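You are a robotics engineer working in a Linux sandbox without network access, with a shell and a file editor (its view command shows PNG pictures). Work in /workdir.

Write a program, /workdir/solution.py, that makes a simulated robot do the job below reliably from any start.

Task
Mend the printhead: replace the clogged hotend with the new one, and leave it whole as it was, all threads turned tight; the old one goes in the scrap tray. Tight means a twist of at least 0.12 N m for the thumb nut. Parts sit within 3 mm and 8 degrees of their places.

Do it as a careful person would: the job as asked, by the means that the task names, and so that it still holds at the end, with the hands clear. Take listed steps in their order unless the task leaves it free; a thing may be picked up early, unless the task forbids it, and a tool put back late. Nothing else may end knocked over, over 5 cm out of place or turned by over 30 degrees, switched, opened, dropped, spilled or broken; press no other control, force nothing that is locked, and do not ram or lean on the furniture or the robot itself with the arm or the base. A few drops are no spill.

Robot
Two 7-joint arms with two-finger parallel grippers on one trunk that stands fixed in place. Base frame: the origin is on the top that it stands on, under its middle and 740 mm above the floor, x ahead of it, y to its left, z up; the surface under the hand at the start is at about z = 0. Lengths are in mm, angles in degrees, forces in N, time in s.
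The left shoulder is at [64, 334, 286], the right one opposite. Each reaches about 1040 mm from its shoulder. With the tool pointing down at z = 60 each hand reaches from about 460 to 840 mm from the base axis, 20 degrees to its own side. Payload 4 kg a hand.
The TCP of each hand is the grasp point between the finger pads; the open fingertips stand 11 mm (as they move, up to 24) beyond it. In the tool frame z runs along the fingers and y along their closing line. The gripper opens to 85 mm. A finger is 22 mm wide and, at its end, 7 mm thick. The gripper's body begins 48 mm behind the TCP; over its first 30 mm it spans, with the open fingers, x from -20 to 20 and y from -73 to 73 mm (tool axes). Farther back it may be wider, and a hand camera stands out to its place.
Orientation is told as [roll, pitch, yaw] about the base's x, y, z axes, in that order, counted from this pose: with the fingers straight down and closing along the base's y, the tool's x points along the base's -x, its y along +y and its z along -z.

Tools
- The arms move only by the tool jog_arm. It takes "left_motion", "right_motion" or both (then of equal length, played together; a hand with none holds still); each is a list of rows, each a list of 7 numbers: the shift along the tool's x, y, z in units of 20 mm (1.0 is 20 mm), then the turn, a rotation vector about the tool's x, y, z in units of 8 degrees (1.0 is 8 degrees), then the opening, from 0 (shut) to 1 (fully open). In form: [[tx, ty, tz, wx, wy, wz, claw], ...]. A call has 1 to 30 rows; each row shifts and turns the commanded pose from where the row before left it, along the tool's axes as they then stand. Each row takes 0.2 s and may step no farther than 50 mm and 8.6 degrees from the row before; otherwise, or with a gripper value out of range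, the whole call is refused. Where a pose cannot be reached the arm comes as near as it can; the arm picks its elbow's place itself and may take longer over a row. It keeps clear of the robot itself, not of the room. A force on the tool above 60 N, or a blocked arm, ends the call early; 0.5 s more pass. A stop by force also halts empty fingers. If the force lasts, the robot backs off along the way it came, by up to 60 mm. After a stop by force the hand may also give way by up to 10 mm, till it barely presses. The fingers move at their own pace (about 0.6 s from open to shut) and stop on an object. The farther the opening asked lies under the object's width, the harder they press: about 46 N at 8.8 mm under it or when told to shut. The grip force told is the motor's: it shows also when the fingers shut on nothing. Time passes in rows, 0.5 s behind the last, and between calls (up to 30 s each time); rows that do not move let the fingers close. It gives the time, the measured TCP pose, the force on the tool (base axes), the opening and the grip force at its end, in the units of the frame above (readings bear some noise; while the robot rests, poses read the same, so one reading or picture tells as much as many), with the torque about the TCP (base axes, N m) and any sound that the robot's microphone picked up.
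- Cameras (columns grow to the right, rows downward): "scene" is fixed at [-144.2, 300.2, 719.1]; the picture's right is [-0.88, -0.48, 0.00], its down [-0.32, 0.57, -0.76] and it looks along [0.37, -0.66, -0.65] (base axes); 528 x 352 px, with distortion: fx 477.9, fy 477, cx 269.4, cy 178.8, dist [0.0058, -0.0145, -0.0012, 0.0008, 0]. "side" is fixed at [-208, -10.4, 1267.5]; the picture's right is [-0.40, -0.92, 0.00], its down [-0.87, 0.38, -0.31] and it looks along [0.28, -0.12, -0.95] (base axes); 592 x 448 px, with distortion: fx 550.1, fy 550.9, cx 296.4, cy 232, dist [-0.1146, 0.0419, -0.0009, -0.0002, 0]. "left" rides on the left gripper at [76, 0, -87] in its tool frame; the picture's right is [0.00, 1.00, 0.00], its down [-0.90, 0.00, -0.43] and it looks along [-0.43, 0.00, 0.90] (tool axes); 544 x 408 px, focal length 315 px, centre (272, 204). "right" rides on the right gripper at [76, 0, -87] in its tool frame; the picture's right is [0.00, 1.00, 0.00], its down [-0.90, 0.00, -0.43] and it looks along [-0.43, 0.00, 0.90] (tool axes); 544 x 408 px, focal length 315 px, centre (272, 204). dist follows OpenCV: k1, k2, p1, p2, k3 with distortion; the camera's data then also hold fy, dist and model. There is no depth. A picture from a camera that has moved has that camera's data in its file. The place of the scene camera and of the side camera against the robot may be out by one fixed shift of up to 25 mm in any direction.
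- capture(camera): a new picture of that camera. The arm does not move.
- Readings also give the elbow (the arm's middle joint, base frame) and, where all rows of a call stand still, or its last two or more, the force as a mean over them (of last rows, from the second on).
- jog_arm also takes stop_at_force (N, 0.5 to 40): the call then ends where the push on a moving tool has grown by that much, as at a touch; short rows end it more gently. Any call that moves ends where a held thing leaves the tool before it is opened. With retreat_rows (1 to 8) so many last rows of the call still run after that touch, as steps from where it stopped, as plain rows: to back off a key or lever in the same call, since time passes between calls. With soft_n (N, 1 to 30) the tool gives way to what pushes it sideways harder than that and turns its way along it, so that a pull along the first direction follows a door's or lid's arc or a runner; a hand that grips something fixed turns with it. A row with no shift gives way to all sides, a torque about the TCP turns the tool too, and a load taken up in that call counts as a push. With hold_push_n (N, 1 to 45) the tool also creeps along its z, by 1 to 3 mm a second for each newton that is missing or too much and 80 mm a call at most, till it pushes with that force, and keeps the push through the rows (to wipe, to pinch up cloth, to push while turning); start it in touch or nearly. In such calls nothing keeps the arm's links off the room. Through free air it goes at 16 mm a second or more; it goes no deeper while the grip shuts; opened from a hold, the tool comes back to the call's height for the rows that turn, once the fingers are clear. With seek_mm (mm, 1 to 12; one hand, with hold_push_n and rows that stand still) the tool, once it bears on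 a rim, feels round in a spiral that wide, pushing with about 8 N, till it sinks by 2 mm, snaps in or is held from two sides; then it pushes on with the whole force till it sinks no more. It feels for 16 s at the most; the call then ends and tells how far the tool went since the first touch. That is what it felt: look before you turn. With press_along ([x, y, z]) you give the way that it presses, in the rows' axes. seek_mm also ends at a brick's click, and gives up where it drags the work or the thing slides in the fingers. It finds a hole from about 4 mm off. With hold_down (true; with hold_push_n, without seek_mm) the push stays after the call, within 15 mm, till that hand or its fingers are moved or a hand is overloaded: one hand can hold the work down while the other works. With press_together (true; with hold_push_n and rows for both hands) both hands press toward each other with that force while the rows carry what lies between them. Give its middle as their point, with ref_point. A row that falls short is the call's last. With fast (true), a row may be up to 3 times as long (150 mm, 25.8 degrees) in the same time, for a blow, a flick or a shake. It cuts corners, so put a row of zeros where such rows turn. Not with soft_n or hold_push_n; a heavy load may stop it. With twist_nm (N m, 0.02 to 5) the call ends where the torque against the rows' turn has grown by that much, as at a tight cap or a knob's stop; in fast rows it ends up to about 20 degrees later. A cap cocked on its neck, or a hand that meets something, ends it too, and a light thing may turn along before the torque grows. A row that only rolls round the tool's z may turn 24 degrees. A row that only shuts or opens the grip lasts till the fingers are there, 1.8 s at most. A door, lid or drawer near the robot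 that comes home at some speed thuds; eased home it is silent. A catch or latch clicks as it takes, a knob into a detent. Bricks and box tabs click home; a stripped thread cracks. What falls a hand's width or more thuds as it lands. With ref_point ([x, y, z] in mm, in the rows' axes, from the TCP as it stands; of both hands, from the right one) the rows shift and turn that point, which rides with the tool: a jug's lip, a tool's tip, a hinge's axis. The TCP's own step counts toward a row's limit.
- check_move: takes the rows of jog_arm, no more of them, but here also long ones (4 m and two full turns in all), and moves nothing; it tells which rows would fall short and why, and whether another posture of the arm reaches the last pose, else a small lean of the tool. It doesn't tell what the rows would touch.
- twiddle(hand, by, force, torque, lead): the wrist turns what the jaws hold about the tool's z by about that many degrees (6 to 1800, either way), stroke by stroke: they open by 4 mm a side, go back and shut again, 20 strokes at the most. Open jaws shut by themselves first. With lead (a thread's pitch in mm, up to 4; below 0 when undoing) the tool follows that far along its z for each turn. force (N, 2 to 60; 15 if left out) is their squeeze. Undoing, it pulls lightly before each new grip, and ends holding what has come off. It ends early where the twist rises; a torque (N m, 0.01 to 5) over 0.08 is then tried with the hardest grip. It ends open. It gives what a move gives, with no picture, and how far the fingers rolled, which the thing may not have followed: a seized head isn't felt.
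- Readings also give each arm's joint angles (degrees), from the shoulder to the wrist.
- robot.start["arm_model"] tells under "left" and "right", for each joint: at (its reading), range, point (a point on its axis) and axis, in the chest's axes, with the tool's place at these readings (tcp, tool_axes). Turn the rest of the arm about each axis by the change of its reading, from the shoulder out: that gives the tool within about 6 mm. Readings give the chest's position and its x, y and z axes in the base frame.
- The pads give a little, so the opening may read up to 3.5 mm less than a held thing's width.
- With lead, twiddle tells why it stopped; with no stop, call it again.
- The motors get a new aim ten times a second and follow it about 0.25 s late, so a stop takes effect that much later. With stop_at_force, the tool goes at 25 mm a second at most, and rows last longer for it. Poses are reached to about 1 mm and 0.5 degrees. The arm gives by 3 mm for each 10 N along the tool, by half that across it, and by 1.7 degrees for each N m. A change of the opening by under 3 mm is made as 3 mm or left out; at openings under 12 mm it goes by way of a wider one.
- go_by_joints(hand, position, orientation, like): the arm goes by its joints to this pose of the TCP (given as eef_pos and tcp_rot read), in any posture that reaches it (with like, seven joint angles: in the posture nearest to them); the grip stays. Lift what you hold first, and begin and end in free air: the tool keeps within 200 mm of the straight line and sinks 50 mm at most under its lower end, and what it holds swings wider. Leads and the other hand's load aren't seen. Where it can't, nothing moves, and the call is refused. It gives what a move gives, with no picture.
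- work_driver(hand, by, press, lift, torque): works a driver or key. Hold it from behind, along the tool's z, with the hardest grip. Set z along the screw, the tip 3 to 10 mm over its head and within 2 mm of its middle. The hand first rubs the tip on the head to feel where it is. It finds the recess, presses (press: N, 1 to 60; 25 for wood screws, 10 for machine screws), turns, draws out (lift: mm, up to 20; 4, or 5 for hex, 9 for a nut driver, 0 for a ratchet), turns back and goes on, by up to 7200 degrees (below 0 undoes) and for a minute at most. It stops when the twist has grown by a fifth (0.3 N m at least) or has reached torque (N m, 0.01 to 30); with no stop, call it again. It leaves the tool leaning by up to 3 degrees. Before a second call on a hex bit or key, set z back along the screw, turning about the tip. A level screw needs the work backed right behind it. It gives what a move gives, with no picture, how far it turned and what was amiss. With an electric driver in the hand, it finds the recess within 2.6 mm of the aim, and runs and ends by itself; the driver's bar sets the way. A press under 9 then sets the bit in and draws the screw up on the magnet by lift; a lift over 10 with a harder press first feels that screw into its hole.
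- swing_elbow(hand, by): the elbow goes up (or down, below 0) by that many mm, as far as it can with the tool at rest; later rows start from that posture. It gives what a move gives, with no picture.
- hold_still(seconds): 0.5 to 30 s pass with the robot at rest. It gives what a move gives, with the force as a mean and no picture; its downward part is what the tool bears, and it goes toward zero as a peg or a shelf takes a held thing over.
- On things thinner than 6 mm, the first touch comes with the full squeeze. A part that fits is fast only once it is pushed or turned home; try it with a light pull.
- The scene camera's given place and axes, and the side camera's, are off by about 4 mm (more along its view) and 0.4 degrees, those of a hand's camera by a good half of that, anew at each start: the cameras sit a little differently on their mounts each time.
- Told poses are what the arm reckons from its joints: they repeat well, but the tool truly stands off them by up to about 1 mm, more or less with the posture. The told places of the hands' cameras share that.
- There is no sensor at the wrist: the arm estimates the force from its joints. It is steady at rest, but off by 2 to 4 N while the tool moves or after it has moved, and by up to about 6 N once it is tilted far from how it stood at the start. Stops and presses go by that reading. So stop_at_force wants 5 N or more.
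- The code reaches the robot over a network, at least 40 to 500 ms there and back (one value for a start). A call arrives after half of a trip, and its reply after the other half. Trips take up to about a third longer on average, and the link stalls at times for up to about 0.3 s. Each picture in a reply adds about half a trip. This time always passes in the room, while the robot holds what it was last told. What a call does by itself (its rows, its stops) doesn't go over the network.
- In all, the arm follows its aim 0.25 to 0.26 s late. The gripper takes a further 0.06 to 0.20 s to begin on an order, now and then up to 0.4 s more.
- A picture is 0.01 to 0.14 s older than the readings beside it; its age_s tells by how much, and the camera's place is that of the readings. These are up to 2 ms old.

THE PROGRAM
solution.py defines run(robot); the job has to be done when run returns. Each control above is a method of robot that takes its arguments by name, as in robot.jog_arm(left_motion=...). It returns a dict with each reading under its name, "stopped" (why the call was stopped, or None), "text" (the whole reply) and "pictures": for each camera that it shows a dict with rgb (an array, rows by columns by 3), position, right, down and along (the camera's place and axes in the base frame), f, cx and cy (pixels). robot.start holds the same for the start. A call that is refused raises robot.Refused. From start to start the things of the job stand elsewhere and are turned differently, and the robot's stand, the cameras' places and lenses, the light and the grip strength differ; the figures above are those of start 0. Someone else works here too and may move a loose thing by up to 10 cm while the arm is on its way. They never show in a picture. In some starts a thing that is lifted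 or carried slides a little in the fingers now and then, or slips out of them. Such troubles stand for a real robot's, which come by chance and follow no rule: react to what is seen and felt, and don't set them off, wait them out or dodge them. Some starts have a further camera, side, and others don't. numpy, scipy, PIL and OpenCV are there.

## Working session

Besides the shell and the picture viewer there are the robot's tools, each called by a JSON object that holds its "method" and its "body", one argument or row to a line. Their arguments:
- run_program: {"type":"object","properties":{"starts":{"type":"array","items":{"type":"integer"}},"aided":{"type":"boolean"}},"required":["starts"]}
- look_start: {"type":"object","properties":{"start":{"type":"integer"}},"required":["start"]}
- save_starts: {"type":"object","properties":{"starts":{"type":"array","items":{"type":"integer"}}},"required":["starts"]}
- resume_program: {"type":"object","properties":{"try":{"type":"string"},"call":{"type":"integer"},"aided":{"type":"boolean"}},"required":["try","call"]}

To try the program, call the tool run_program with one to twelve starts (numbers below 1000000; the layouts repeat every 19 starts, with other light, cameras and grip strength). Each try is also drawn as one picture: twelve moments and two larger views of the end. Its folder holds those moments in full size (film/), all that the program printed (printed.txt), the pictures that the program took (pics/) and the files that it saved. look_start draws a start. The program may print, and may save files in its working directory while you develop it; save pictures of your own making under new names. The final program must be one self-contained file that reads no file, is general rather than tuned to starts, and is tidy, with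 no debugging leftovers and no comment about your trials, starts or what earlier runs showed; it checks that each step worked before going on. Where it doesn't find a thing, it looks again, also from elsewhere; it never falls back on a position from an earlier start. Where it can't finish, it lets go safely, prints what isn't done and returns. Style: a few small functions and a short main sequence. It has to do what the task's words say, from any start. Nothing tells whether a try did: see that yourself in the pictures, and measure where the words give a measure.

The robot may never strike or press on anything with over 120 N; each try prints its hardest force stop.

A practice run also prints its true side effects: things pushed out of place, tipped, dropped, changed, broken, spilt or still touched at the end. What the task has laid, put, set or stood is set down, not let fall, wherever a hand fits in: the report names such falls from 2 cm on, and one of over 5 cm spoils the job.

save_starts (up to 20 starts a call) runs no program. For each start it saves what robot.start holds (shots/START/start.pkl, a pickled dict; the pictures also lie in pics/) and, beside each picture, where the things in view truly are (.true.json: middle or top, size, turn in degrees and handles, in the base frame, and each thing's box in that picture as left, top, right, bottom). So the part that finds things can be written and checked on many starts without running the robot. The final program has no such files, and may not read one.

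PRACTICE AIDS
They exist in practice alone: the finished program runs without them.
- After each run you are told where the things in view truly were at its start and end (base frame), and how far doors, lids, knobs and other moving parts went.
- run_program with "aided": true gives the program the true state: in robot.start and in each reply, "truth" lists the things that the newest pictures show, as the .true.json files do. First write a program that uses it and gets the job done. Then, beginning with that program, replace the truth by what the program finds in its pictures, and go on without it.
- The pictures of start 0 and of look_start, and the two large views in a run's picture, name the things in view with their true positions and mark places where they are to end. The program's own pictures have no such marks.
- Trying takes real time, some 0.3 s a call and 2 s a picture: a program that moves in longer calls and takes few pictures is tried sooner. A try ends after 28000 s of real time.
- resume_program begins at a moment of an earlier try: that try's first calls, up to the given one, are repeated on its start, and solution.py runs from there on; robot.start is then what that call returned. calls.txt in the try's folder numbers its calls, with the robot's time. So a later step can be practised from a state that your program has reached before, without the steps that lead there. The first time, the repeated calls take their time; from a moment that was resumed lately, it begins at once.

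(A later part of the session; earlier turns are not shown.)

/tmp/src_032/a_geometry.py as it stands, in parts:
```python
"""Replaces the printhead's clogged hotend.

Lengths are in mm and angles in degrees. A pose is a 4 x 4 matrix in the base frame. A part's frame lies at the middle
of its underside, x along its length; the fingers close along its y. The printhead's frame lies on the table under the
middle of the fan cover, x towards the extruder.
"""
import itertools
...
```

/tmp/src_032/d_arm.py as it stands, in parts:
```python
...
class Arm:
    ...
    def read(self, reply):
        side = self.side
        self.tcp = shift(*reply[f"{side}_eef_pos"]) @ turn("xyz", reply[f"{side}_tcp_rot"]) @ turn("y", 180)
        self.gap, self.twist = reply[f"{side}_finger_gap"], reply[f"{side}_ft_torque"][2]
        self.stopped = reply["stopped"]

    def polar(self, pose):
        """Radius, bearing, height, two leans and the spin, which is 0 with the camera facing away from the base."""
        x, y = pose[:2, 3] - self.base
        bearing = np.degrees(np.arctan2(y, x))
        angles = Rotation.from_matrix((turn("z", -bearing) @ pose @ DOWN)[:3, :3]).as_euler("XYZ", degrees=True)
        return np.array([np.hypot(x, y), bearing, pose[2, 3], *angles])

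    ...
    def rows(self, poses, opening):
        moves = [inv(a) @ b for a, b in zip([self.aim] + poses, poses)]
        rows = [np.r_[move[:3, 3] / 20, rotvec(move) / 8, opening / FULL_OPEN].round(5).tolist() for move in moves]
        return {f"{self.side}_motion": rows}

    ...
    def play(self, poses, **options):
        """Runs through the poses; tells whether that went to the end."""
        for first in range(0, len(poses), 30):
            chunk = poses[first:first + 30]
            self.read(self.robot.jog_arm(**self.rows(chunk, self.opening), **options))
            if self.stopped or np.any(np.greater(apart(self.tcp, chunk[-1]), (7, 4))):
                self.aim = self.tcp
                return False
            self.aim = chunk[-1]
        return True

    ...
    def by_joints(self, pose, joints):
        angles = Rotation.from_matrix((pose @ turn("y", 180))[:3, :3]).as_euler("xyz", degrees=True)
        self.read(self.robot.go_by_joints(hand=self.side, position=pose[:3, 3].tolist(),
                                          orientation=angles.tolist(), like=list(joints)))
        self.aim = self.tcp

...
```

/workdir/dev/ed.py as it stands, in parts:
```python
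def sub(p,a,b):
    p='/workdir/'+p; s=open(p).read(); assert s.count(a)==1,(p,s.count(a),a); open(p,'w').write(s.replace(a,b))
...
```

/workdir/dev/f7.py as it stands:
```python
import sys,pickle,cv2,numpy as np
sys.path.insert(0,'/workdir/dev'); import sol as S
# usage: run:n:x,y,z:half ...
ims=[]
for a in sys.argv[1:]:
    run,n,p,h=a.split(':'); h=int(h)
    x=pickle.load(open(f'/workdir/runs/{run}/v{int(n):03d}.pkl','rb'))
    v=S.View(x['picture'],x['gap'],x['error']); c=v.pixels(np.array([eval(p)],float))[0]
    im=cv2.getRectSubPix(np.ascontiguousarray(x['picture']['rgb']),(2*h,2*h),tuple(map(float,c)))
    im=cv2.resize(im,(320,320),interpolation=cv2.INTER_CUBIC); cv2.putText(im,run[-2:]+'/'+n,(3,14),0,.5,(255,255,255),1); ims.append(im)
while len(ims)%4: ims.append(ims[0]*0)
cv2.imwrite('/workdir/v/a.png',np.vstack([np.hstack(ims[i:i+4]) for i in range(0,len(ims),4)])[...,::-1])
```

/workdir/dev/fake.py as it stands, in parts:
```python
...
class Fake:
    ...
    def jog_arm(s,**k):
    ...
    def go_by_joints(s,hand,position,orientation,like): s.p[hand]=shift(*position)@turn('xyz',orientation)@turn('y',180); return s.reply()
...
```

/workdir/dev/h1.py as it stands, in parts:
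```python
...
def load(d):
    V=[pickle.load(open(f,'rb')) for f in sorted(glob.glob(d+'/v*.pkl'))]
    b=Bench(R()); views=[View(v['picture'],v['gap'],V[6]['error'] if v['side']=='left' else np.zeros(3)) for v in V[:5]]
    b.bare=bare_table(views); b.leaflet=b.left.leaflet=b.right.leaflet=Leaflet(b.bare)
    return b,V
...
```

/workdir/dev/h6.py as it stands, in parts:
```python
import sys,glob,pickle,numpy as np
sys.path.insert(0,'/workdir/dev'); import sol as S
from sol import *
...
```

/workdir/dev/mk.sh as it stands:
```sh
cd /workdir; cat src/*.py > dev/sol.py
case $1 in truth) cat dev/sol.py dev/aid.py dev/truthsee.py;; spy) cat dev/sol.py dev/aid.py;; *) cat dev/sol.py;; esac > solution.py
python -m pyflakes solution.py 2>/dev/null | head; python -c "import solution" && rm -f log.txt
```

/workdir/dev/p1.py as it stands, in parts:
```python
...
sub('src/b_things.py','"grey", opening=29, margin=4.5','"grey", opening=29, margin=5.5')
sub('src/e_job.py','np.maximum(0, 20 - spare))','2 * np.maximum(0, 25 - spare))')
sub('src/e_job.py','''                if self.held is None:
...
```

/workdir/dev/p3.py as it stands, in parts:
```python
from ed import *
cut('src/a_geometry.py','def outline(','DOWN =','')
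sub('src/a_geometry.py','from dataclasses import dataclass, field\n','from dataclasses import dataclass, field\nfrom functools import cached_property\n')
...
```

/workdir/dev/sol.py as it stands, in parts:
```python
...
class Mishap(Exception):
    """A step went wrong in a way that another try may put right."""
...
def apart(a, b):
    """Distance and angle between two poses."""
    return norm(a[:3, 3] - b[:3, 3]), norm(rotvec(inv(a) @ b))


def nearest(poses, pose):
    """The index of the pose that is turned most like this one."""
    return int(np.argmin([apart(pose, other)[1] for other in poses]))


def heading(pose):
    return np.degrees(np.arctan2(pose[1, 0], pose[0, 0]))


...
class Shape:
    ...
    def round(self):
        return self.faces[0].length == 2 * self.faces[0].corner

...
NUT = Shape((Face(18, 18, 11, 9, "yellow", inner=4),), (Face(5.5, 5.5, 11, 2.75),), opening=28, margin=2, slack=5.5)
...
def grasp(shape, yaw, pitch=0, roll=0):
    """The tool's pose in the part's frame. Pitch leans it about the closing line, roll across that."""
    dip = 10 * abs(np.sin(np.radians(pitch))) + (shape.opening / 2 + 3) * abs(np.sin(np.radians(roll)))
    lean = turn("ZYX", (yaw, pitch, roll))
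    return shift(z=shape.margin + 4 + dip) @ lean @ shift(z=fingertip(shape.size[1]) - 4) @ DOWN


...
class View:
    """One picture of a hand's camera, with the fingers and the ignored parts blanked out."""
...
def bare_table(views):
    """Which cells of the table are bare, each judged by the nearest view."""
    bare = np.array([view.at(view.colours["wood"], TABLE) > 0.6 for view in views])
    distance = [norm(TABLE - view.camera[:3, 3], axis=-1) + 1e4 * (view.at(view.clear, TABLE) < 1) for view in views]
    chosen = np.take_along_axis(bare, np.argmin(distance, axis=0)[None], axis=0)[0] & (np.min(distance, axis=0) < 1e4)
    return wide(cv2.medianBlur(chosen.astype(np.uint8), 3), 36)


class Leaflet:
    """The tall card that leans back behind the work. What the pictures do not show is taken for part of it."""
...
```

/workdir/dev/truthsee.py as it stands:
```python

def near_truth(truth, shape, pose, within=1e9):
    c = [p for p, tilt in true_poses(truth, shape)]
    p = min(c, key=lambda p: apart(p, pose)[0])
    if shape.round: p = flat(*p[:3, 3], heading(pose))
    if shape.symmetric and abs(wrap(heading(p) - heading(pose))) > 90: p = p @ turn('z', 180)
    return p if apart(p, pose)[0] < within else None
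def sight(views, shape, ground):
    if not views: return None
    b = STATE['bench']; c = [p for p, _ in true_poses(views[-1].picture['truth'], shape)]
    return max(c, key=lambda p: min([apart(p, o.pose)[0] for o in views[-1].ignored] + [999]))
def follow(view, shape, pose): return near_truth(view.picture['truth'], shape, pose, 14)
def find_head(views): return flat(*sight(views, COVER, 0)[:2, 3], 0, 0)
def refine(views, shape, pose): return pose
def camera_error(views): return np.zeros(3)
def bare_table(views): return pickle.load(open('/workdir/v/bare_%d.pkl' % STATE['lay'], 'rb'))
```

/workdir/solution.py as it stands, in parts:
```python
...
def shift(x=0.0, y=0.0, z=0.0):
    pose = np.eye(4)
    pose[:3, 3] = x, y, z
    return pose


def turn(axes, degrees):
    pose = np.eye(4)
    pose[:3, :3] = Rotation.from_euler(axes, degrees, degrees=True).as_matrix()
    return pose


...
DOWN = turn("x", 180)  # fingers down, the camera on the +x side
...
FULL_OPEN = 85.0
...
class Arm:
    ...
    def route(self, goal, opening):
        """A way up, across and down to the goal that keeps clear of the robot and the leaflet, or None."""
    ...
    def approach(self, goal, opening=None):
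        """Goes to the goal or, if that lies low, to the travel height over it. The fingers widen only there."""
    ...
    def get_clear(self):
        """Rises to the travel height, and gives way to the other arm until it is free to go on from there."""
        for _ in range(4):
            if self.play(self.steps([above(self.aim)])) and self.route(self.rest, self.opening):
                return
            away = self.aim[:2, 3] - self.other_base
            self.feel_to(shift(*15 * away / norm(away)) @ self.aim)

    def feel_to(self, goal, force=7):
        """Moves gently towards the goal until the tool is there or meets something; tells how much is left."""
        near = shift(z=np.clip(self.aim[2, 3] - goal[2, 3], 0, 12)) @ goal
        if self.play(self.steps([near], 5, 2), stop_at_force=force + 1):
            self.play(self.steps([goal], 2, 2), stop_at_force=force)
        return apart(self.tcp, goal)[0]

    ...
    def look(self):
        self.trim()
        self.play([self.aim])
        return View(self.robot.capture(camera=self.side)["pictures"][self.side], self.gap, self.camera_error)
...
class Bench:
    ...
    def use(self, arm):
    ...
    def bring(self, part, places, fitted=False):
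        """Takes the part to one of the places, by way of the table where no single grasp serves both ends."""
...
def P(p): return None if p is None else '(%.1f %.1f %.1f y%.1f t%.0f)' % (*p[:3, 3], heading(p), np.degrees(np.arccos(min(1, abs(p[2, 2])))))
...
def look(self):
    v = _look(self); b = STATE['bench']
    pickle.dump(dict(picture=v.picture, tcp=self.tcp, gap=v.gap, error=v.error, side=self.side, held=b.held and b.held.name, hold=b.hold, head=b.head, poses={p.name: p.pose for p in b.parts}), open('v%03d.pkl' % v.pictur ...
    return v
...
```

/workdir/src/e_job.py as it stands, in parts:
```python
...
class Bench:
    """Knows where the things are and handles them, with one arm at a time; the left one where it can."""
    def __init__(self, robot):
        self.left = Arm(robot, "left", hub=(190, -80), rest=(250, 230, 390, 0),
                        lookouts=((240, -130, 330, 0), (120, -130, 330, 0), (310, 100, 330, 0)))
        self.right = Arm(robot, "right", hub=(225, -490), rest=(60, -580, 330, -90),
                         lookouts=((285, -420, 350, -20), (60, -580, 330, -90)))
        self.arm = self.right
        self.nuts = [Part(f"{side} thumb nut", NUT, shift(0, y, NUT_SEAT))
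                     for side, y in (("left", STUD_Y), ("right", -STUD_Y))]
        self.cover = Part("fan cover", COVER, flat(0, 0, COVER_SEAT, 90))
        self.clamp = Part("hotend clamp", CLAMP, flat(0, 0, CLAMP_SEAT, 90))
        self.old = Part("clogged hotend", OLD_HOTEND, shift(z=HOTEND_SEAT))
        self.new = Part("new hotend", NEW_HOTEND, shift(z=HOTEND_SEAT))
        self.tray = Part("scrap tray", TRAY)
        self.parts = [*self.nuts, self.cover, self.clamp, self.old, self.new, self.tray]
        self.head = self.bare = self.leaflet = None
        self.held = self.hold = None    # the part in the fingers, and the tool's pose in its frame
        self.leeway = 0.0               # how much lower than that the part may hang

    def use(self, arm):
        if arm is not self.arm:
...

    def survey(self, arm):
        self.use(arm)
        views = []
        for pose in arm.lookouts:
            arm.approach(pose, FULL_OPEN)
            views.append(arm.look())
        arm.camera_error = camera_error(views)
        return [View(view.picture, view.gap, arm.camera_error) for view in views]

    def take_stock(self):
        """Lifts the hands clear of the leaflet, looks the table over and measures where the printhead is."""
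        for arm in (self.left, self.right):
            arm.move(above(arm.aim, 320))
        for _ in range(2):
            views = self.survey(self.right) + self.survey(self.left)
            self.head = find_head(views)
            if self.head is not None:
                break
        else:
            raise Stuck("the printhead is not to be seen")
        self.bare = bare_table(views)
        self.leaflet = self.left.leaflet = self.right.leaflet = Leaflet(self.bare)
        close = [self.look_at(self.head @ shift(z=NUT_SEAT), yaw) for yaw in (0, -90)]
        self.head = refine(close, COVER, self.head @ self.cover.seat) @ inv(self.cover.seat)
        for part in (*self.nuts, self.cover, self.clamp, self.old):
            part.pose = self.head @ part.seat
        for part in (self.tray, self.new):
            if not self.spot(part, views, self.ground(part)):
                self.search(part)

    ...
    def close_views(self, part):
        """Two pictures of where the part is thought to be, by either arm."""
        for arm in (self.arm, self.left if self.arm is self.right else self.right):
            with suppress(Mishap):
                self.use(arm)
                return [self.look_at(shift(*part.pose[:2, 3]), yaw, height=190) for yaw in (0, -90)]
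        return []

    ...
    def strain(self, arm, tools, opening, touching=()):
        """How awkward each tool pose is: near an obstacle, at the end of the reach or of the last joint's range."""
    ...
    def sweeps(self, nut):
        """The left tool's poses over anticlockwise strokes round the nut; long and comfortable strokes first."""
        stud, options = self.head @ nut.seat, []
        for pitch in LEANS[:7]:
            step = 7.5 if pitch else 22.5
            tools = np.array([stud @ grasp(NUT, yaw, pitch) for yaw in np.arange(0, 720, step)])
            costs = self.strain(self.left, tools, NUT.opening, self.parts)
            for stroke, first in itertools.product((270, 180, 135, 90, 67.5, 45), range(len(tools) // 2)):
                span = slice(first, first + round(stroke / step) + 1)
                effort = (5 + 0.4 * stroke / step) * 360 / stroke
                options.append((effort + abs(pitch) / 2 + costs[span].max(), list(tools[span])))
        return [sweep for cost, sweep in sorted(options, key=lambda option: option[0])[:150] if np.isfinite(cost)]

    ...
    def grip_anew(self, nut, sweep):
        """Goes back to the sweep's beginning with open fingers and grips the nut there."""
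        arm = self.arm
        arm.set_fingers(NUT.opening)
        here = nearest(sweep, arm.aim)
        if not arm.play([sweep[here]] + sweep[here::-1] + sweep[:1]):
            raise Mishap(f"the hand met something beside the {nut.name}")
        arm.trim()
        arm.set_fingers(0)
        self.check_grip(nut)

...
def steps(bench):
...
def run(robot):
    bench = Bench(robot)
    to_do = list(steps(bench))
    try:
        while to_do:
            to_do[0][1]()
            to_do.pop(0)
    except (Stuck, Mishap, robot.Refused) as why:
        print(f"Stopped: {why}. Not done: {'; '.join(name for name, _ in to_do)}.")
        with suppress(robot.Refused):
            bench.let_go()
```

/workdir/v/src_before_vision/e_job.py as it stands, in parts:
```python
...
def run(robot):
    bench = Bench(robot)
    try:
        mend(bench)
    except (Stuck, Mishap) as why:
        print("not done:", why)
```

```bash
cd /workdir; cat > /tmp/e4.py <<'E'
import sys; sys.path.insert(0,'/workdir/dev')
from ed import *
sub('src/d_arm.py','''    def polar(self, pose):''','''    def order(self, control, **arguments):
        try:
            self.read(control(**arguments))
        except self.robot.Refused as why:
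            raise Mishap(f"the {self.side} arm refused a move ({why})") from why

    def polar(self, pose):''')
sub('src/d_arm.py','self.read(self.robot.jog_arm(**self.rows(chunk, self.opening), **options))','self.order(self.robot.jog_arm, **self.rows(chunk, self.opening), **options)')
sub('src/d_arm.py','''        self.read(self.robot.go_by_joints(hand=self.side, position=pose[:3, 3].tolist(),
                                          orientation=angles.tolist(), like=list(joints)))
''','''        self.order(self.robot.go_by_joints, hand=self.side, position=pose[:3, 3].tolist(),
                   orientation=angles.tolist(), like=list(joints))
''')
sub('src/e_job.py','''        self.leeway = 0.0               # how much lower than that the part may hang
''','''        self.leeway = 0.0               # how much lower than that the part may hang
        self.blocked = []               # tool poses at the nuts that the arm has fallen short of
''')
sub('src/e_job.py','''            costs = self.strain(self.left, tools, NUT.opening, self.parts)
''','''            costs = self.strain(self.left, tools, NUT.opening, self.parts)
            for pose in self.blocked:
                costs += [100 * np.all(np.less(apart(tool, pose), (10, 5))) for tool in tools]
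''')
sub('src/e_job.py','''        if not arm.play([sweep[here]] + sweep[here::-1] + sweep[:1]):
            raise Mishap(f"the hand met something beside the {nut.name}")
''','''        if not arm.play(arm.steps([sweep[here]]) + sweep[here::-1] + sweep[:1]):
            self.blocked.append(sweep[max(0, nearest(sweep, arm.tcp) - 1)])
            raise Mishap(f"the hand did not get round the {nut.name}")
''')
sub('src/e_job.py','except (Stuck, Mishap, robot.Refused) as why:','except (Stuck, Mishap) as why:')
sub('src/e_job.py','with suppress(robot.Refused):','with suppress(Mishap):')
E
python /tmp/e4.py; sh dev/mk.sh spy; sed -n '/def sweeps/,/def stroke/p' src/e_job.py
cat > /tmp/sw.py <<'E'
import sys,pickle; sys.path.insert(0,'/workdir/dev'); import sol as S, numpy as np
x=pickle.load(open('/workdir/runs/034_start235/v010.pkl','rb'))
class R: start=pickle.load(open('/workdir/shots/7/start.pkl','rb'))
b=S.Bench(R); b.head=x['head']
for p in b.parts: p.pose=x['poses'][p.name]
vs=[]
for n in range(1,6):
    y=pickle.load(open('/workdir/runs/034_start235/v%03d.pkl'%n,'rb')); vs.append(S.View(y['picture'],y['gap'],y['error']))
b.leaflet=S.Leaflet(S.bare_table(vs))
def show():
    print([ (round(S.heading(s[0])),round(S.heading(s[-1])),round(np.degrees(np.arccos(min(1,abs(s[0][2,2])))))) for s in b.sweeps(b.nuts[1])[:22]])
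show()
st=b.head@b.nuts[1].seat
for yaw in (-22.5,22.5):
    b.blocked=[st@S.grasp(S.NUT,yaw)]; show()
E
python /tmp/sw.py
```

```text
    def sweeps(self, nut):
        """The left tool's poses over anticlockwise strokes round the nut; long and comfortable strokes first."""
        stud, options = self.head @ nut.seat, []
        for pitch in LEANS[:7]:
            step = 7.5 if pitch else 22.5
            tools = np.array([stud @ grasp(NUT, yaw, pitch) for yaw in np.arange(0, 720, step)])
            costs = self.strain(self.left, tools, NUT.opening, self.parts)
            for pose in self.blocked:
                costs += [100 * np.all(np.less(apart(tool, pose), (10, 5))) for tool in tools]
            for stroke, first in itertools.product((270, 180, 135, 90, 67.5, 45), range(len(tools) // 2)):
                span = slice(first, first + round(stroke / step) + 1)
                effort = (5 + 0.4 * stroke / step) * 360 / stroke
                options.append((effort + abs(pitch) / 2 + costs[span].max(), list(tools[span])))
        return [sweep for cost, sweep in sorted(options, key=lambda option: option[0])[:150] if np.isfinite(cost)]

    def reach_for(self, nut):
        """Opens the fingers round the nut; gives the best sweep that the arm can make there."""
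        self.use(self.left)
        arm, known = self.arm, {}

        def reachable(pose):
            key = pose.round(2).tobytes()
            if key not in known:
                known[key] = arm.route(pose, NUT.opening) is not None
            return known[key]

        for sweep in self.sweeps(nut):
            middle = sweep[len(sweep) // 2]
            if all(map(reachable, (middle, sweep[0], sweep[-1]))):
                arm.approach(middle, NUT.opening)
                self.confirm(nut, arm.look())
                if not arm.come_down(middle):
                    raise Mishap(f"the fingers met something beside the {nut.name}")
                return sweep
        raise Stuck(f"no room to turn the {nut.name}")

    def grip_anew(self, nut, sweep):
        """Goes back to the sweep's beginning with open fingers and grips the nut there."""
        arm = self.arm
        arm.set_fingers(NUT.opening)
        here = nearest(sweep, arm.aim)
        if not arm.play(arm.steps([sweep[here]]) + sweep[here::-1] + sweep[:1]):
            self.blocked.append(sweep[max(0, nearest(sweep, arm.tcp) - 1)])
            raise Mishap(f"the hand did not get round the {nut.name}")
        arm.trim()
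        arm.set_fingers(0)
        self.check_grip(nut)

    def stroke(self, nut, sweep, limit):
[(-45, 45, 0), (-45, 23, 0), (-22, 45, 0), (-45, 0, 0), (-22, 23, 0), (-15, 53, 8), (0, 45, 0), (-7, 60, 8), (-22, 45, 8), (0, 45, 8), (8, 53, 8), (-7, 38, 8), (-30, 60, 8), (0, 68, 15), (-15, 30, 8), (0, 45, 15), (8, 53, 15), (15, 60, 15), (8, 53, 22), (-22, 68, 8), (15, 60, 22), (-30, 38, 8)]
[(-15, 53, 8), (0, 45, 0), (-7, 60, 8), (-22, 45, 8), (0, 45, 8), (8, 53, 8), (-7, 38, 8), (-30, 60, 8), (0, 68, 15), (-15, 30, 8), (0, 45, 15), (8, 53, 15), (15, 60, 15), (8, 53, 22), (-22, 68, 8), (15, 60, 22), (-30, 38, 8), (8, 75, 22), (-7, 60, 15), (-37, 53, 8), (0, 68, 22), (23, 68, 22)]
[(-45, 0, 0), (-15, 53, 8), (-7, 60, 8), (-22, 45, 8), (0, 45, 8), (8, 53, 8), (-7, 38, 8), (-30, 60, 8), (0, 68, 15), (-15, 30, 8), (0, 45, 15), (8, 53, 15), (15, 60, 15), (8, 53, 22), (-22, 68, 8), (15, 60, 22), (-30, 38, 8), (8, 75, 22), (-7, 60, 15), (-37, 53, 8), (0, 68, 22), (23, 68, 22)]
```

{"method": "run_program", "body": {
  "starts": [227,235,236,237,238,239,240,241,242,243,244,245],
  "aided": false
}}

```text
start 227: the program ran to its end; ended at 1157 s after 748 calls; force stops 0; side effects: none; picture: runs/035_start227/film.png
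truly, at the start (base frame, mm): new hotend middle [155.0, -289.0, 7.0], turned -166.0 degrees; hotend clamp middle [170.0, -100.0, 52.0], turned -90.0 degrees; fan cover middle [170.0, -100.0, 61.0], turned -90.0 degrees; thumb nut middle [170.0, -66.0, 72.0], turned -90.0 degrees; thumb nut middle [170.0, -134.0, 72.0], turned -90.0 degrees; clogged hotend middle [158.0, -100.0, 43.0], turned -90.0 degrees; scrap top [260.0, -281.0, 4.0], turned -73.0 degrees; leaflet middle [481.0, -163.0, 133.0], turned -92.0 degrees; tape measure middle [520.0, 200.0, 33.0], turned 82.0 degrees; parts rest middle [259.0, 80.0, 6.0], turned -125.0 degrees
truly, at the end (base frame, mm): new hotend middle [158.0, -100.0, 43.0], turned -91.0 degrees; hotend clamp middle [170.0, -100.0, 52.0], turned -91.0 degrees; fan cover middle [170.0, -100.0, 61.0], turned -91.0 degrees; thumb nut middle [170.0, -66.0, 73.0], turned 118.0 degrees; thumb nut middle [170.0, -134.0, 72.0], turned -11.0 degrees; clogged hotend middle [261.0, -282.0, 11.0], turned 152.0 degrees; scrap top [260.0, -281.0, 4.0], turned -73.0 degrees; parts rest middle [259.0, 80.0, 6.0], turned -125.0 degrees; black plug middle [170.0, 411.0, 6.0], turned -90.0 degrees

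start 235: the program ran to its end; ended at 1563 s after 1052 calls; force stops 0; side effects: none; picture: runs/035_start235/film.png
truly, at the start (base frame, mm): new hotend middle [66.0, -590.0, 7.0], turned 110.0 degrees; hotend clamp middle [170.0, -300.0, 52.0], turned -90.0 degrees; fan cover middle [170.0, -300.0, 61.0], turned -90.0 degrees; thumb nut middle [170.0, -266.0, 72.0], turned -90.0 degrees; thumb nut middle [170.0, -334.0, 72.0], turned -90.0 degrees; clogged hotend middle [158.0, -300.0, 43.0], turned -90.0 degrees; scrap top [220.0, -494.0, 4.0], turned 82.0 degrees; tape measure middle [520.0, 0.0, 33.0], turned 82.0 degrees; leaflet middle [465.0, -355.0, 133.0], turned -75.0 degrees; scrap tray middle [220.0, -494.0, 11.0], turned 82.0 degrees; parts rest middle [189.0, -175.0, 6.0], turned -74.0 degrees
truly, at the end (base frame, mm): new hotend middle [159.0, -301.0, 43.0], turned -90.0 degrees; hotend clamp middle [170.0, -300.0, 52.0], turned -91.0 degrees; fan cover middle [171.0, -300.0, 61.0], turned -90.0 degrees; thumb nut middle [170.0, -266.0, 73.0], turned 73.0 degrees; thumb nut middle [170.0, -334.0, 72.0], turned -98.0 degrees; clogged hotend middle [221.0, -478.0, 11.0], turned -8.0 degrees; scrap top [220.0, -494.0, 4.0], turned 82.0 degrees; black plug middle [170.0, 211.0, 6.0], turned -90.0 degrees; black plug middle [170.0, 259.0, 6.0], turned -90.0 degrees; scrap tray middle [220.0, -494.0, 11.0], turned 82.0 degrees; black lead middle [49.0, 235.0, 3.0]
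trying again: the hand did not get round the right thumb nut

start 236: the program ran to its end; ended at 1074 s after 725 calls; force stops 0; side effects: none; picture: runs/035_start236/film.png
truly, at the start (base frame, mm): new hotend middle [105.0, -229.0, 7.0], turned 66.0 degrees; fan cover middle [170.0, -100.0, 61.0], turned -90.0 degrees; thumb nut middle [170.0, -66.0, 72.0], turned -90.0 degrees; thumb nut middle [170.0, -134.0, 72.0], turned -90.0 degrees; clogged hotend middle [158.0, -100.0, 43.0], turned -90.0 degrees; scrap top [224.0, -346.0, 4.0], turned -111.0 degrees; leaflet middle [418.0, -86.0, 133.0], turned -89.0 degrees; tape measure middle [520.0, 200.0, 33.0], turned 82.0 degrees; scrap tray middle [224.0, -346.0, 11.0], turned -111.0 degrees
truly, at the end (base frame, mm): new hotend middle [159.0, -100.0, 43.0], turned -90.0 degrees; hotend clamp middle [171.0, -100.0, 53.0], turned -90.0 degrees; fan cover middle [171.0, -100.0, 61.0], turned -90.0 degrees; thumb nut middle [170.0, -66.0, 73.0], turned 167.0 degrees; thumb nut middle [170.0, -134.0, 72.0], turned -36.0 degrees; clogged hotend middle [227.0, -344.0, 11.0], turned 114.0 degrees; scrap top [224.0, -346.0, 4.0], turned -111.0 degrees; parts rest middle [156.0, 65.0, 6.0], turned -79.0 degrees; black plug middle [170.0, 411.0, 6.0], turned -90.0 degrees

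start 237: the program ran to its end; ended at 957 s after 661 calls; force stops 0; side effects: none; picture: runs/035_start237/film.png
truly, at the start (base frame, mm): new hotend middle [14.0, -178.0, 7.0], turned 10.0 degrees; fan cover middle [170.0, -50.0, 61.0], turned -90.0 degrees; thumb nut middle [170.0, -16.0, 72.0], turned -90.0 degrees; thumb nut middle [170.0, -84.0, 72.0], turned -90.0 degrees; clogged hotend middle [158.0, -50.0, 43.0], turned -90.0 degrees; scrap top [189.0, -259.0, 4.0], turned -63.0 degrees; leaflet middle [499.0, -33.0, 133.0], turned -96.0 degrees; tape measure middle [520.0, 250.0, 33.0], turned 82.0 degrees; scrap tray middle [189.0, -259.0, 11.0], turned -63.0 degrees; parts rest middle [223.0, 56.0, 6.0], turned -91.0 degrees
truly, at the end (base frame, mm): new hotend middle [157.0, -49.0, 43.0], turned -90.0 degrees; hotend clamp middle [169.0, -50.0, 52.0], turned -90.0 degrees; fan cover middle [170.0, -50.0, 61.0], turned -91.0 degrees; thumb nut middle [170.0, -16.0, 72.0], turned 163.0 degrees; thumb nut middle [170.0, -84.0, 72.0], turned 69.0 degrees; clogged hotend middle [191.0, -257.0, 11.0], turned 71.0 degrees; scrap top [189.0, -259.0, 4.0], turned -63.0 degrees; parts rest middle [223.0, 56.0, 6.0], turned -91.0 degrees

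start 238: the program ran to its end; ended at 958 s after 686 calls; force stops 0; side effects: none; picture: runs/035_start238/film.png
truly, at the start (base frame, mm): new hotend middle [69.0, -165.0, 7.0], turned -95.0 degrees; fan cover middle [170.0, -100.0, 61.0], turned -90.0 degrees; thumb nut middle [170.0, -66.0, 72.0], turned -90.0 degrees; thumb nut middle [170.0, -134.0, 72.0], turned -90.0 degrees; clogged hotend middle [158.0, -100.0, 43.0], turned -90.0 degrees; scrap top [243.0, -268.0, 4.0], turned -121.0 degrees; leaflet middle [488.0, -154.0, 133.0], turned -95.0 degrees; tape measure middle [520.0, 200.0, 33.0], turned 82.0 degrees; parts rest middle [267.0, 52.0, 6.0], turned -63.0 degrees
truly, at the end (base frame, mm): new hotend middle [158.0, -100.0, 43.0], turned -90.0 degrees; hotend clamp middle [170.0, -100.0, 53.0], turned -91.0 degrees; fan cover middle [170.0, -99.0, 61.0], turned -91.0 degrees; thumb nut middle [170.0, -66.0, 73.0], turned 144.0 degrees; thumb nut middle [170.0, -134.0, 72.0], turned -18.0 degrees; clogged hotend middle [244.0, -268.0, 11.0], turned -31.0 degrees; scrap top [243.0, -268.0, 4.0], turned -121.0 degrees; parts rest middle [267.0, 52.0, 6.0], turned -63.0 degrees; black plug middle [170.0, 411.0, 6.0], turned -90.0 degrees

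start 239: the program ran to its end; ended at 1256 s after 775 calls; force stops 0; side effects: none; picture: runs/035_start239/film.png
truly, at the start (base frame, mm): new hotend middle [21.0, -169.0, 7.0], turned -67.0 degrees; fan cover middle [120.0, -50.0, 61.0], turned -90.0 degrees; thumb nut middle [120.0, -16.0, 72.0], turned -90.0 degrees; thumb nut middle [120.0, -84.0, 72.0], turned -90.0 degrees; clogged hotend middle [108.0, -50.0, 43.0], turned -90.0 degrees; scrap top [212.0, -247.0, 4.0], turned -92.0 degrees; leaflet middle [414.0, -75.0, 133.0], turned -79.0 degrees
truly, at the end (base frame, mm): new hotend middle [109.0, -49.0, 43.0], turned -90.0 degrees; hotend clamp middle [120.0, -51.0, 52.0], turned -90.0 degrees; fan cover middle [120.0, -50.0, 61.0], turned -90.0 degrees; thumb nut middle [120.0, -16.0, 73.0], turned -27.0 degrees; thumb nut middle [120.0, -84.0, 72.0], turned 24.0 degrees; clogged hotend middle [215.0, -249.0, 11.0], turned 88.0 degrees; scrap top [212.0, -248.0, 4.0], turned -92.0 degrees; tape measure middle [470.0, 250.0, 33.0], turned 82.0 degrees
trying again: the left arm was stopped (stopped in row 12 (left hand): the held thing left the tool; the commanded pose is now the measured one)
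trying again: the right thumb nut is not in the fingers

start 240: the program ran to its end; ended at 1982 s after 1166 calls; force stops 0; side effects: none; picture: runs/035_start240/film.png
truly, at the start (base frame, mm): new hotend middle [141.0, -564.0, 7.0], turned 17.0 degrees; fan cover middle [170.0, -300.0, 61.0], turned -90.0 degrees; thumb nut middle [170.0, -266.0, 72.0], turned -90.0 degrees; thumb nut middle [170.0, -334.0, 72.0], turned -90.0 degrees; clogged hotend middle [158.0, -300.0, 43.0], turned -90.0 degrees; scrap top [266.0, -465.0, 4.0], turned -47.0 degrees; leaflet middle [485.0, -326.0, 133.0], turned -88.0 degrees; tape measure middle [520.0, 0.0, 33.0], turned 82.0 degrees; scrap tray middle [266.0, -465.0, 11.0], turned -47.0 degrees
truly, at the end (base frame, mm): new hotend middle [158.0, -300.0, 43.0], turned -90.0 degrees; hotend clamp middle [170.0, -301.0, 52.0], turned -90.0 degrees; fan cover middle [171.0, -300.0, 61.0], turned -90.0 degrees; thumb nut middle [170.0, -266.0, 73.0], turned 49.0 degrees; thumb nut middle [170.0, -334.0, 72.0], turned -125.0 degrees; clogged hotend middle [263.0, -464.0, 11.0], turned -2.0 degrees; scrap top [266.0, -465.0, 4.0], turned -47.0 degrees; black plug middle [170.0, 211.0, 6.0], turned -90.0 degrees; black plug middle [170.0, 259.0, 6.0], turned -90.0 degrees; black lead middle [49.0, 235.0, 3.0]
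trying again: the left thumb nut is not in the fingers
trying again: the fan cover is not in the fingers
trying again: the new hotend does not go down into its place

start 241: the program ran to its end; ended at 1268 s after 873 calls; force stops 0; side effects: none; picture: runs/035_start241/film.png
truly, at the start (base frame, mm): new hotend middle [163.0, -208.0, 7.0], turned 162.0 degrees; fan cover middle [170.0, -100.0, 61.0], turned -90.0 degrees; thumb nut middle [170.0, -66.0, 72.0], turned -90.0 degrees; thumb nut middle [170.0, -134.0, 72.0], turned -90.0 degrees; clogged hotend middle [158.0, -100.0, 43.0], turned -90.0 degrees; scrap top [286.0, -298.0, 4.0], turned -98.0 degrees; leaflet middle [485.0, -207.0, 133.0], turned -97.0 degrees; scrap tray middle [286.0, -298.0, 11.0], turned -98.0 degrees; tape measure middle [520.0, 200.0, 33.0], turned 82.0 degrees
truly, at the end (base frame, mm): new hotend middle [158.0, -100.0, 43.0], turned 90.0 degrees; hotend clamp middle [171.0, -101.0, 52.0], turned -90.0 degrees; fan cover middle [171.0, -101.0, 61.0], turned -90.0 degrees; thumb nut middle [170.0, -66.0, 73.0], turned 136.0 degrees; thumb nut middle [170.0, -134.0, 72.0], turned -28.0 degrees; clogged hotend middle [284.0, -299.0, 11.0], turned 127.0 degrees; scrap top [286.0, -299.0, 4.0], turned -98.0 degrees; parts rest middle [251.0, 139.0, 6.0], turned -122.0 degrees; black plug middle [170.0, 411.0, 6.0], turned -90.0 degrees
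trying again: the new hotend does not go down into its place
trying again: the left arm was stopped (stopped in row 5 (left hand): the held thing left the tool; the commanded pose is now the measured one)
trying again: the fingers met something beside the new hotend
trying again: the new hotend is not in the fingers

start 242: the program ran to its end; ended at 1703 s after 1000 calls; force stops 0; side effects: none; picture: runs/035_start242/film.png
truly, at the start (base frame, mm): new hotend middle [31.0, -541.0, 7.0], turned -134.0 degrees; fan cover middle [170.0, -300.0, 61.0], turned -90.0 degrees; thumb nut middle [170.0, -266.0, 72.0], turned -90.0 degrees; thumb nut middle [170.0, -334.0, 72.0], turned -90.0 degrees; clogged hotend middle [158.0, -300.0, 43.0], turned -90.0 degrees; scrap top [298.0, -440.0, 4.0], turned 113.0 degrees; leaflet middle [482.0, -350.0, 133.0], turned -89.0 degrees; tape measure middle [520.0, 0.0, 33.0], turned 82.0 degrees; scrap tray middle [298.0, -440.0, 11.0], turned 113.0 degrees; parts rest middle [259.0, -156.0, 6.0], turned -76.0 degrees
truly, at the end (base frame, mm): new hotend middle [158.0, -300.0, 43.0], turned -90.0 degrees; hotend clamp middle [171.0, -301.0, 52.0], turned -90.0 degrees; fan cover middle [171.0, -301.0, 61.0], turned -90.0 degrees; thumb nut middle [170.0, -266.0, 73.0], turned -63.0 degrees; thumb nut middle [170.0, -334.0, 72.0], turned -98.0 degrees; clogged hotend middle [291.0, -424.0, 11.0], turned -22.0 degrees; scrap top [298.0, -440.0, 4.0], turned 113.0 degrees; black plug middle [170.0, 211.0, 6.0], turned -90.0 degrees; black plug middle [170.0, 259.0, 6.0], turned -90.0 degrees; black lead middle [49.0, 235.0, 3.0]

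start 243: the program ran to its end; ended at 953 s after 708 calls; force stops 0; side effects: none; picture: runs/035_start243/film.png
truly, at the start (base frame, mm): new hotend middle [-2.0, -231.0, 7.0], turned 163.0 degrees; fan cover middle [120.0, -50.0, 61.0], turned -90.0 degrees; thumb nut middle [120.0, -16.0, 72.0], turned -90.0 degrees; thumb nut middle [120.0, -84.0, 72.0], turned -90.0 degrees; clogged hotend middle [108.0, -50.0, 43.0], turned -90.0 degrees; scrap top [176.0, -289.0, 4.0], turned -79.0 degrees; leaflet middle [373.0, -25.0, 133.0], turned -98.0 degrees
truly, at the end (base frame, mm): new hotend middle [108.0, -49.0, 43.0], turned -90.0 degrees; hotend clamp middle [121.0, -51.0, 52.0], turned -90.0 degrees; fan cover middle [120.0, -49.0, 61.0], turned -90.0 degrees; thumb nut middle [120.0, -16.0, 73.0], turned -23.0 degrees; thumb nut middle [120.0, -84.0, 72.0], turned -17.0 degrees; clogged hotend middle [176.0, -289.0, 11.0], turned -79.0 degrees; scrap top [176.0, -290.0, 4.0], turned -79.0 degrees; parts rest middle [122.0, 154.0, 6.0], turned -54.0 degrees; leaflet middle [373.0, -25.0, 133.0], turned -98.0 degrees; tape measure middle [470.0, 250.0, 33.0], turned 82.0 degrees

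start 244: the program ran to its end; ended at 1177 s after 751 calls; force stops 0; side effects: none; picture: runs/035_start244/film.png
truly, at the start (base frame, mm): new hotend middle [0.0, -209.0, 7.0], turned 65.0 degrees; fan cover middle [170.0, -100.0, 61.0], turned -90.0 degrees; thumb nut middle [170.0, -66.0, 72.0], turned -90.0 degrees; thumb nut middle [170.0, -134.0, 72.0], turned -90.0 degrees; clogged hotend middle [158.0, -100.0, 43.0], turned -90.0 degrees; scrap top [181.0, -256.0, 4.0], turned -81.0 degrees; leaflet middle [467.0, -143.0, 133.0], turned -105.0 degrees; scrap tray middle [181.0, -256.0, 11.0], turned -81.0 degrees; tape measure middle [520.0, 200.0, 33.0], turned 82.0 degrees
truly, at the end (base frame, mm): new hotend middle [159.0, -100.0, 43.0], turned -90.0 degrees; hotend clamp middle [171.0, -101.0, 52.0], turned -90.0 degrees; fan cover middle [170.0, -101.0, 61.0], turned -90.0 degrees; thumb nut middle [170.0, -66.0, 73.0], turned 137.0 degrees; thumb nut middle [170.0, -134.0, 72.0], turned -11.0 degrees; clogged hotend middle [181.0, -257.0, 11.0], turned -36.0 degrees; scrap top [181.0, -256.0, 4.0], turned -81.0 degrees; black plug middle [170.0, 411.0, 6.0], turned -90.0 degrees; parts rest middle [186.0, 32.0, 6.0], turned -110.0 degrees
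trying again: the hotend clamp is not in the fingers

start 245: the simulator could not run this start; take another
```

```bash
cd /workdir; rm -rf /tmp/src_035; cp -r src /tmp/src_035; sh dev/mk.sh spy; cat >> solution.py <<'E'
def steps(b):
    yield "stock", b.take_stock
    def look_round():
        b.bring(b.new, b.free_places)
        b.use(b.left); arm = b.left
        for yaw in (0, 90, 180, 270):
            for lean in (35, 28, 20, 10):
                tool = b.new.pose @ shift(-12, 0, 52) @ turn("ZY", (yaw, lean)) @ DOWN
                if np.isfinite(b.strain(arm, tool[None], 70, (b.new,))[0]) and b.strain(arm, tool[None], 70, (b.new,))[0] < 15 and arm.route(tool, 70):
                    arm.approach(tool, 70); arm.feel_to(tool); v = arm.look(); arm.get_clear()
                    print(yaw, lean, v.picture['n'], (b.new.pose @ shift(-12, 0, 7))[:3, 3].round())
                    break
    yield "look", look_round
E
python -c "import solution"; rm -f log.txt
```

```text
(no output)
```

{"method": "run_program", "body": {
  "starts": [2],
  "aided": true
}}

```text
start 2: the program ran to its end; ended at 148 s after 111 calls; force stops 0; side effects: none; picture: runs/036_start2/film.png
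truly, at the start (base frame, mm): new hotend middle [133.0, -262.0, 7.0], turned -17.0 degrees; hotend clamp middle [170.0, -100.0, 52.0], turned -90.0 degrees; fan cover middle [170.0, -100.0, 61.0], turned -90.0 degrees; thumb nut middle [170.0, -66.0, 72.0], turned -90.0 degrees; thumb nut middle [170.0, -134.0, 72.0], turned -90.0 degrees; clogged hotend middle [158.0, -100.0, 43.0], turned -90.0 degrees; scrap top [243.0, -329.0, 4.0], turned -98.0 degrees; leaflet middle [453.0, -106.0, 133.0], turned -98.0 degrees; tape measure middle [520.0, 200.0, 33.0], turned 82.0 degrees; scrap tray middle [243.0, -329.0, 11.0], turned -98.0 degrees; parts rest middle [210.0, 115.0, 6.0], turned -125.0 degrees
truly, at the end (base frame, mm): new hotend middle [161.0, 27.0, 7.0], turned -107.0 degrees; hotend clamp middle [170.0, -100.0, 52.0], turned -90.0 degrees; fan cover middle [170.0, -100.0, 61.0], turned -90.0 degrees; thumb nut middle [170.0, -66.0, 72.0], turned -90.0 degrees; thumb nut middle [170.0, -134.0, 72.0], turned -90.0 degrees; clogged hotend middle [158.0, -100.0, 43.0], turned -90.0 degrees; scrap top [243.0, -329.0, 4.0], turned -98.0 degrees; parts rest middle [210.0, 115.0, 6.0], turned -125.0 degrees; leaflet middle [453.0, -106.0, 133.0], turned -98.0 degrees; scrap tray middle [243.0, -329.0, 11.0], turned -98.0 degrees; black plug middle [170.0, 411.0, 6.0], turned -90.0 degrees; tape measure middle [520.0, 200.0, 33.0], turned 82.0 degrees; black lead middle [49.0, 435.0, 3.0]; black plug middle [170.0, 459.0, 6.0], turned -90.0 degrees
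0 35 10 [161.  28.   7.]
90 10 11 [161.  28.   7.]
180 20 12 [161.  28.   7.]
270 35 13 [161.  28.   7.]
```

```bash
cd /workdir; sh dev/mk.sh; python dev/f7.py 036_start2:10:161,27,7:75 036_start2:11:161,27,7:75 036_start2:12:161,27,7:75 036_start2:13:161,27,7:75
```

```text
(no output)
```

View /workdir/v/a.png

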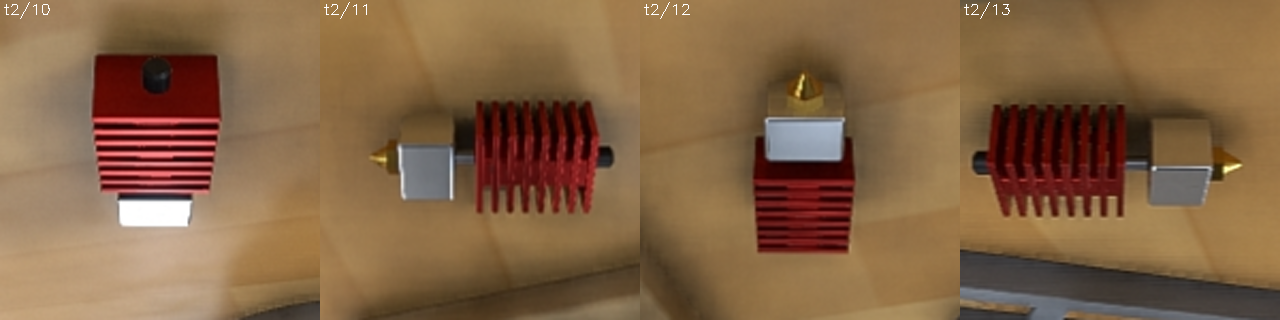

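```bash
cd /workdir; cat > /tmp/e5.py <<'E'
import sys; sys.path.insert(0,'/workdir/dev')
from ed import *
sub('src/e_job.py','''    def survey(self, arm):
        self.use(arm)
        views = []
        for pose in arm.lookouts:
            arm.approach(pose, FULL_OPEN)
''','''    def survey(self, arm, higher=0):
        """Pictures from the arm's lookouts. They also serve to measure how its camera sits."""
        self.use(arm)
        views = []
        for pose in arm.lookouts:
            arm.approach(shift(z=higher) @ pose, FULL_OPEN)
''')
sub('src/e_job.py','''        for _ in range(2):
            views = self.survey(self.right) + self.survey(self.left)
''','''        for higher in (0, 50):
            views = self.survey(self.right, higher) + self.survey(self.left, higher)
''')
sub('src/a_geometry.py','''"""Replaces the printhead's clogged hotend.

''','''"""Replaces the printhead's clogged hotend.

The hand cameras find the things. The thumb nuts, the fan cover and the clamp come off and are laid on the table, the
hotends are changed, and all goes back on in reverse order. A part that slips or is moved is looked for and taken anew.

''')
E
python /tmp/e5.py; sh dev/mk.sh spy; cat >> solution.py <<'E'
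_fh = find_head
def find_head(views):
    STATE['fh'] = STATE.get('fh', 0) + 1
    return _fh(views) if STATE['fh'] > 1 else None
def steps(b):
    yield "stock", b.take_stock
    print(P(b.head), P(b.new.pose), P(b.tray.pose))
E
python -c "import solution"; rm -f log.txt
```

```text
(no output)
```

{"method": "run_program", "body": {
  "starts": [1,4],
  "aided": true
}}

```text
start 1: the program ran to its end; ended at 81 s after 77 calls; force stops 0; side effects: none; picture: runs/037_start1/film.png
truly, at the start (base frame, mm): new hotend middle [80.0, -166.0, 7.0], turned -160.0 degrees; fan cover middle [120.0, -50.0, 61.0], turned -90.0 degrees; thumb nut middle [120.0, -16.0, 72.0], turned -90.0 degrees; thumb nut middle [120.0, -84.0, 72.0], turned -90.0 degrees; clogged hotend middle [108.0, -50.0, 43.0], turned -90.0 degrees; scrap top [186.0, -219.0, 4.0], turned -96.0 degrees; leaflet middle [364.0, -152.0, 133.0], turned -93.0 degrees; scrap tray middle [186.0, -219.0, 11.0], turned -96.0 degrees; tape measure middle [470.0, 250.0, 33.0], turned 82.0 degrees
truly, at the end (base frame, mm): new hotend middle [80.0, -166.0, 7.0], turned -160.0 degrees; hotend clamp middle [120.0, -50.0, 52.0], turned -90.0 degrees; fan cover middle [120.0, -50.0, 61.0], turned -90.0 degrees; thumb nut middle [120.0, -16.0, 72.0], turned -90.0 degrees; thumb nut middle [120.0, -84.0, 72.0], turned -90.0 degrees; clogged hotend middle [108.0, -50.0, 43.0], turned -90.0 degrees; scrap top [186.0, -219.0, 4.0], turned -96.0 degrees; scrap tray middle [186.0, -219.0, 11.0], turned -96.0 degrees; leaflet middle [364.0, -152.0, 133.0], turned -93.0 degrees; parts rest middle [13.0, 131.0, 6.0], turned -85.0 degrees
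None None None

start 4: the program ran to its end; ended at 92 s after 79 calls; force stops 0; side effects: none; picture: runs/037_start4/film.png
truly, at the start (base frame, mm): new hotend middle [241.0, -589.0, 7.0], turned -69.0 degrees; hotend clamp middle [170.0, -300.0, 52.0], turned -90.0 degrees; fan cover middle [170.0, -300.0, 61.0], turned -90.0 degrees; thumb nut middle [170.0, -266.0, 72.0], turned -90.0 degrees; thumb nut middle [170.0, -334.0, 72.0], turned -90.0 degrees; clogged hotend middle [158.0, -300.0, 43.0], turned -90.0 degrees; scrap top [298.0, -430.0, 4.0], turned 4.0 degrees; leaflet middle [503.0, -329.0, 133.0], turned -89.0 degrees; scrap tray middle [298.0, -430.0, 11.0], turned 4.0 degrees; tape measure middle [520.0, 0.0, 33.0], turned 82.0 degrees
truly, at the end (base frame, mm): new hotend middle [241.0, -589.0, 7.0], turned -69.0 degrees; hotend clamp middle [170.0, -300.0, 52.0], turned -90.0 degrees; fan cover middle [170.0, -300.0, 61.0], turned -90.0 degrees; thumb nut middle [170.0, -266.0, 72.0], turned -90.0 degrees; thumb nut middle [170.0, -334.0, 72.0], turned -90.0 degrees; clogged hotend middle [158.0, -300.0, 43.0], turned -90.0 degrees; scrap top [298.0, -430.0, 4.0], turned 4.0 degrees; scrap tray middle [298.0, -430.0, 11.0], turned 4.0 degrees; parts rest middle [213.0, -153.0, 6.0], turned -106.0 degrees; leaflet middle [503.0, -329.0, 133.0], turned -89.0 degrees
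None None None
```

```bash
cd /workdir; grep -h spot runs/037_start1/log.txt runs/037_start4/log.txt | cut -c1-150; sh dev/mk.sh; python dev/lint.py; grep -nE "open\(|pickle|truth|log\(|import os|start [0-9]|trial|debug" solution.py; grep -n "print(" solution.py; cp solution.py /tmp/final_038.py; rm -rf /tmp/src_038; cp -r src /tmp/src_038; md5sum solution.py
```

```text
  80.5   spot scrap tray 0.94 (185.2 -217.6 0.0 y84.1 t0) 5 err [-1.3 -0.9  0. ] 0.1 head (119.9 -49.8 0.0 y0.1 t0)
  80.5   spot new hotend 0.52 (87.7 -175.2 0.0 y-63.0 t0) 5 err [-0.8  4.1  0. ] 7.0 head (119.9 -49.8 0.0 y0.1 t0)
  91.6   spot scrap tray 0.58 (296.9 -430.4 0.0 y3.4 t0) 5 err [-1.1 -0.3  0. ] -0.6 head (171.0 -299.2 0.0 y-0.4 t0)
  91.6   spot new hotend 0.38 (251.6 -585.9 0.0 y21.6 t0) 5 err [-1.  -0.9  0. ] 0.6 head (171.0 -299.2 0.0 y-0.4 t0)
long fn colours 24
1324 lines
305:        warmth, yellowness, light = np.log(red / green), np.log(green / blue), (red + green + blue) / 3
307:        grain = blurred(abs(np.log(light / blurred(light, 2))), 2.5)
1072:                print(f"trying again: {why}")
1081:            print("trying again: the fan cover is upside down")
1280:                print(f"trying again: {why}")
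1321:        print(f"Stopped: {why}. Not done: {'; '.join(name for name, _ in to_do)}.")
399543492e83a8803a6d348910c6da2f  solution.py
```

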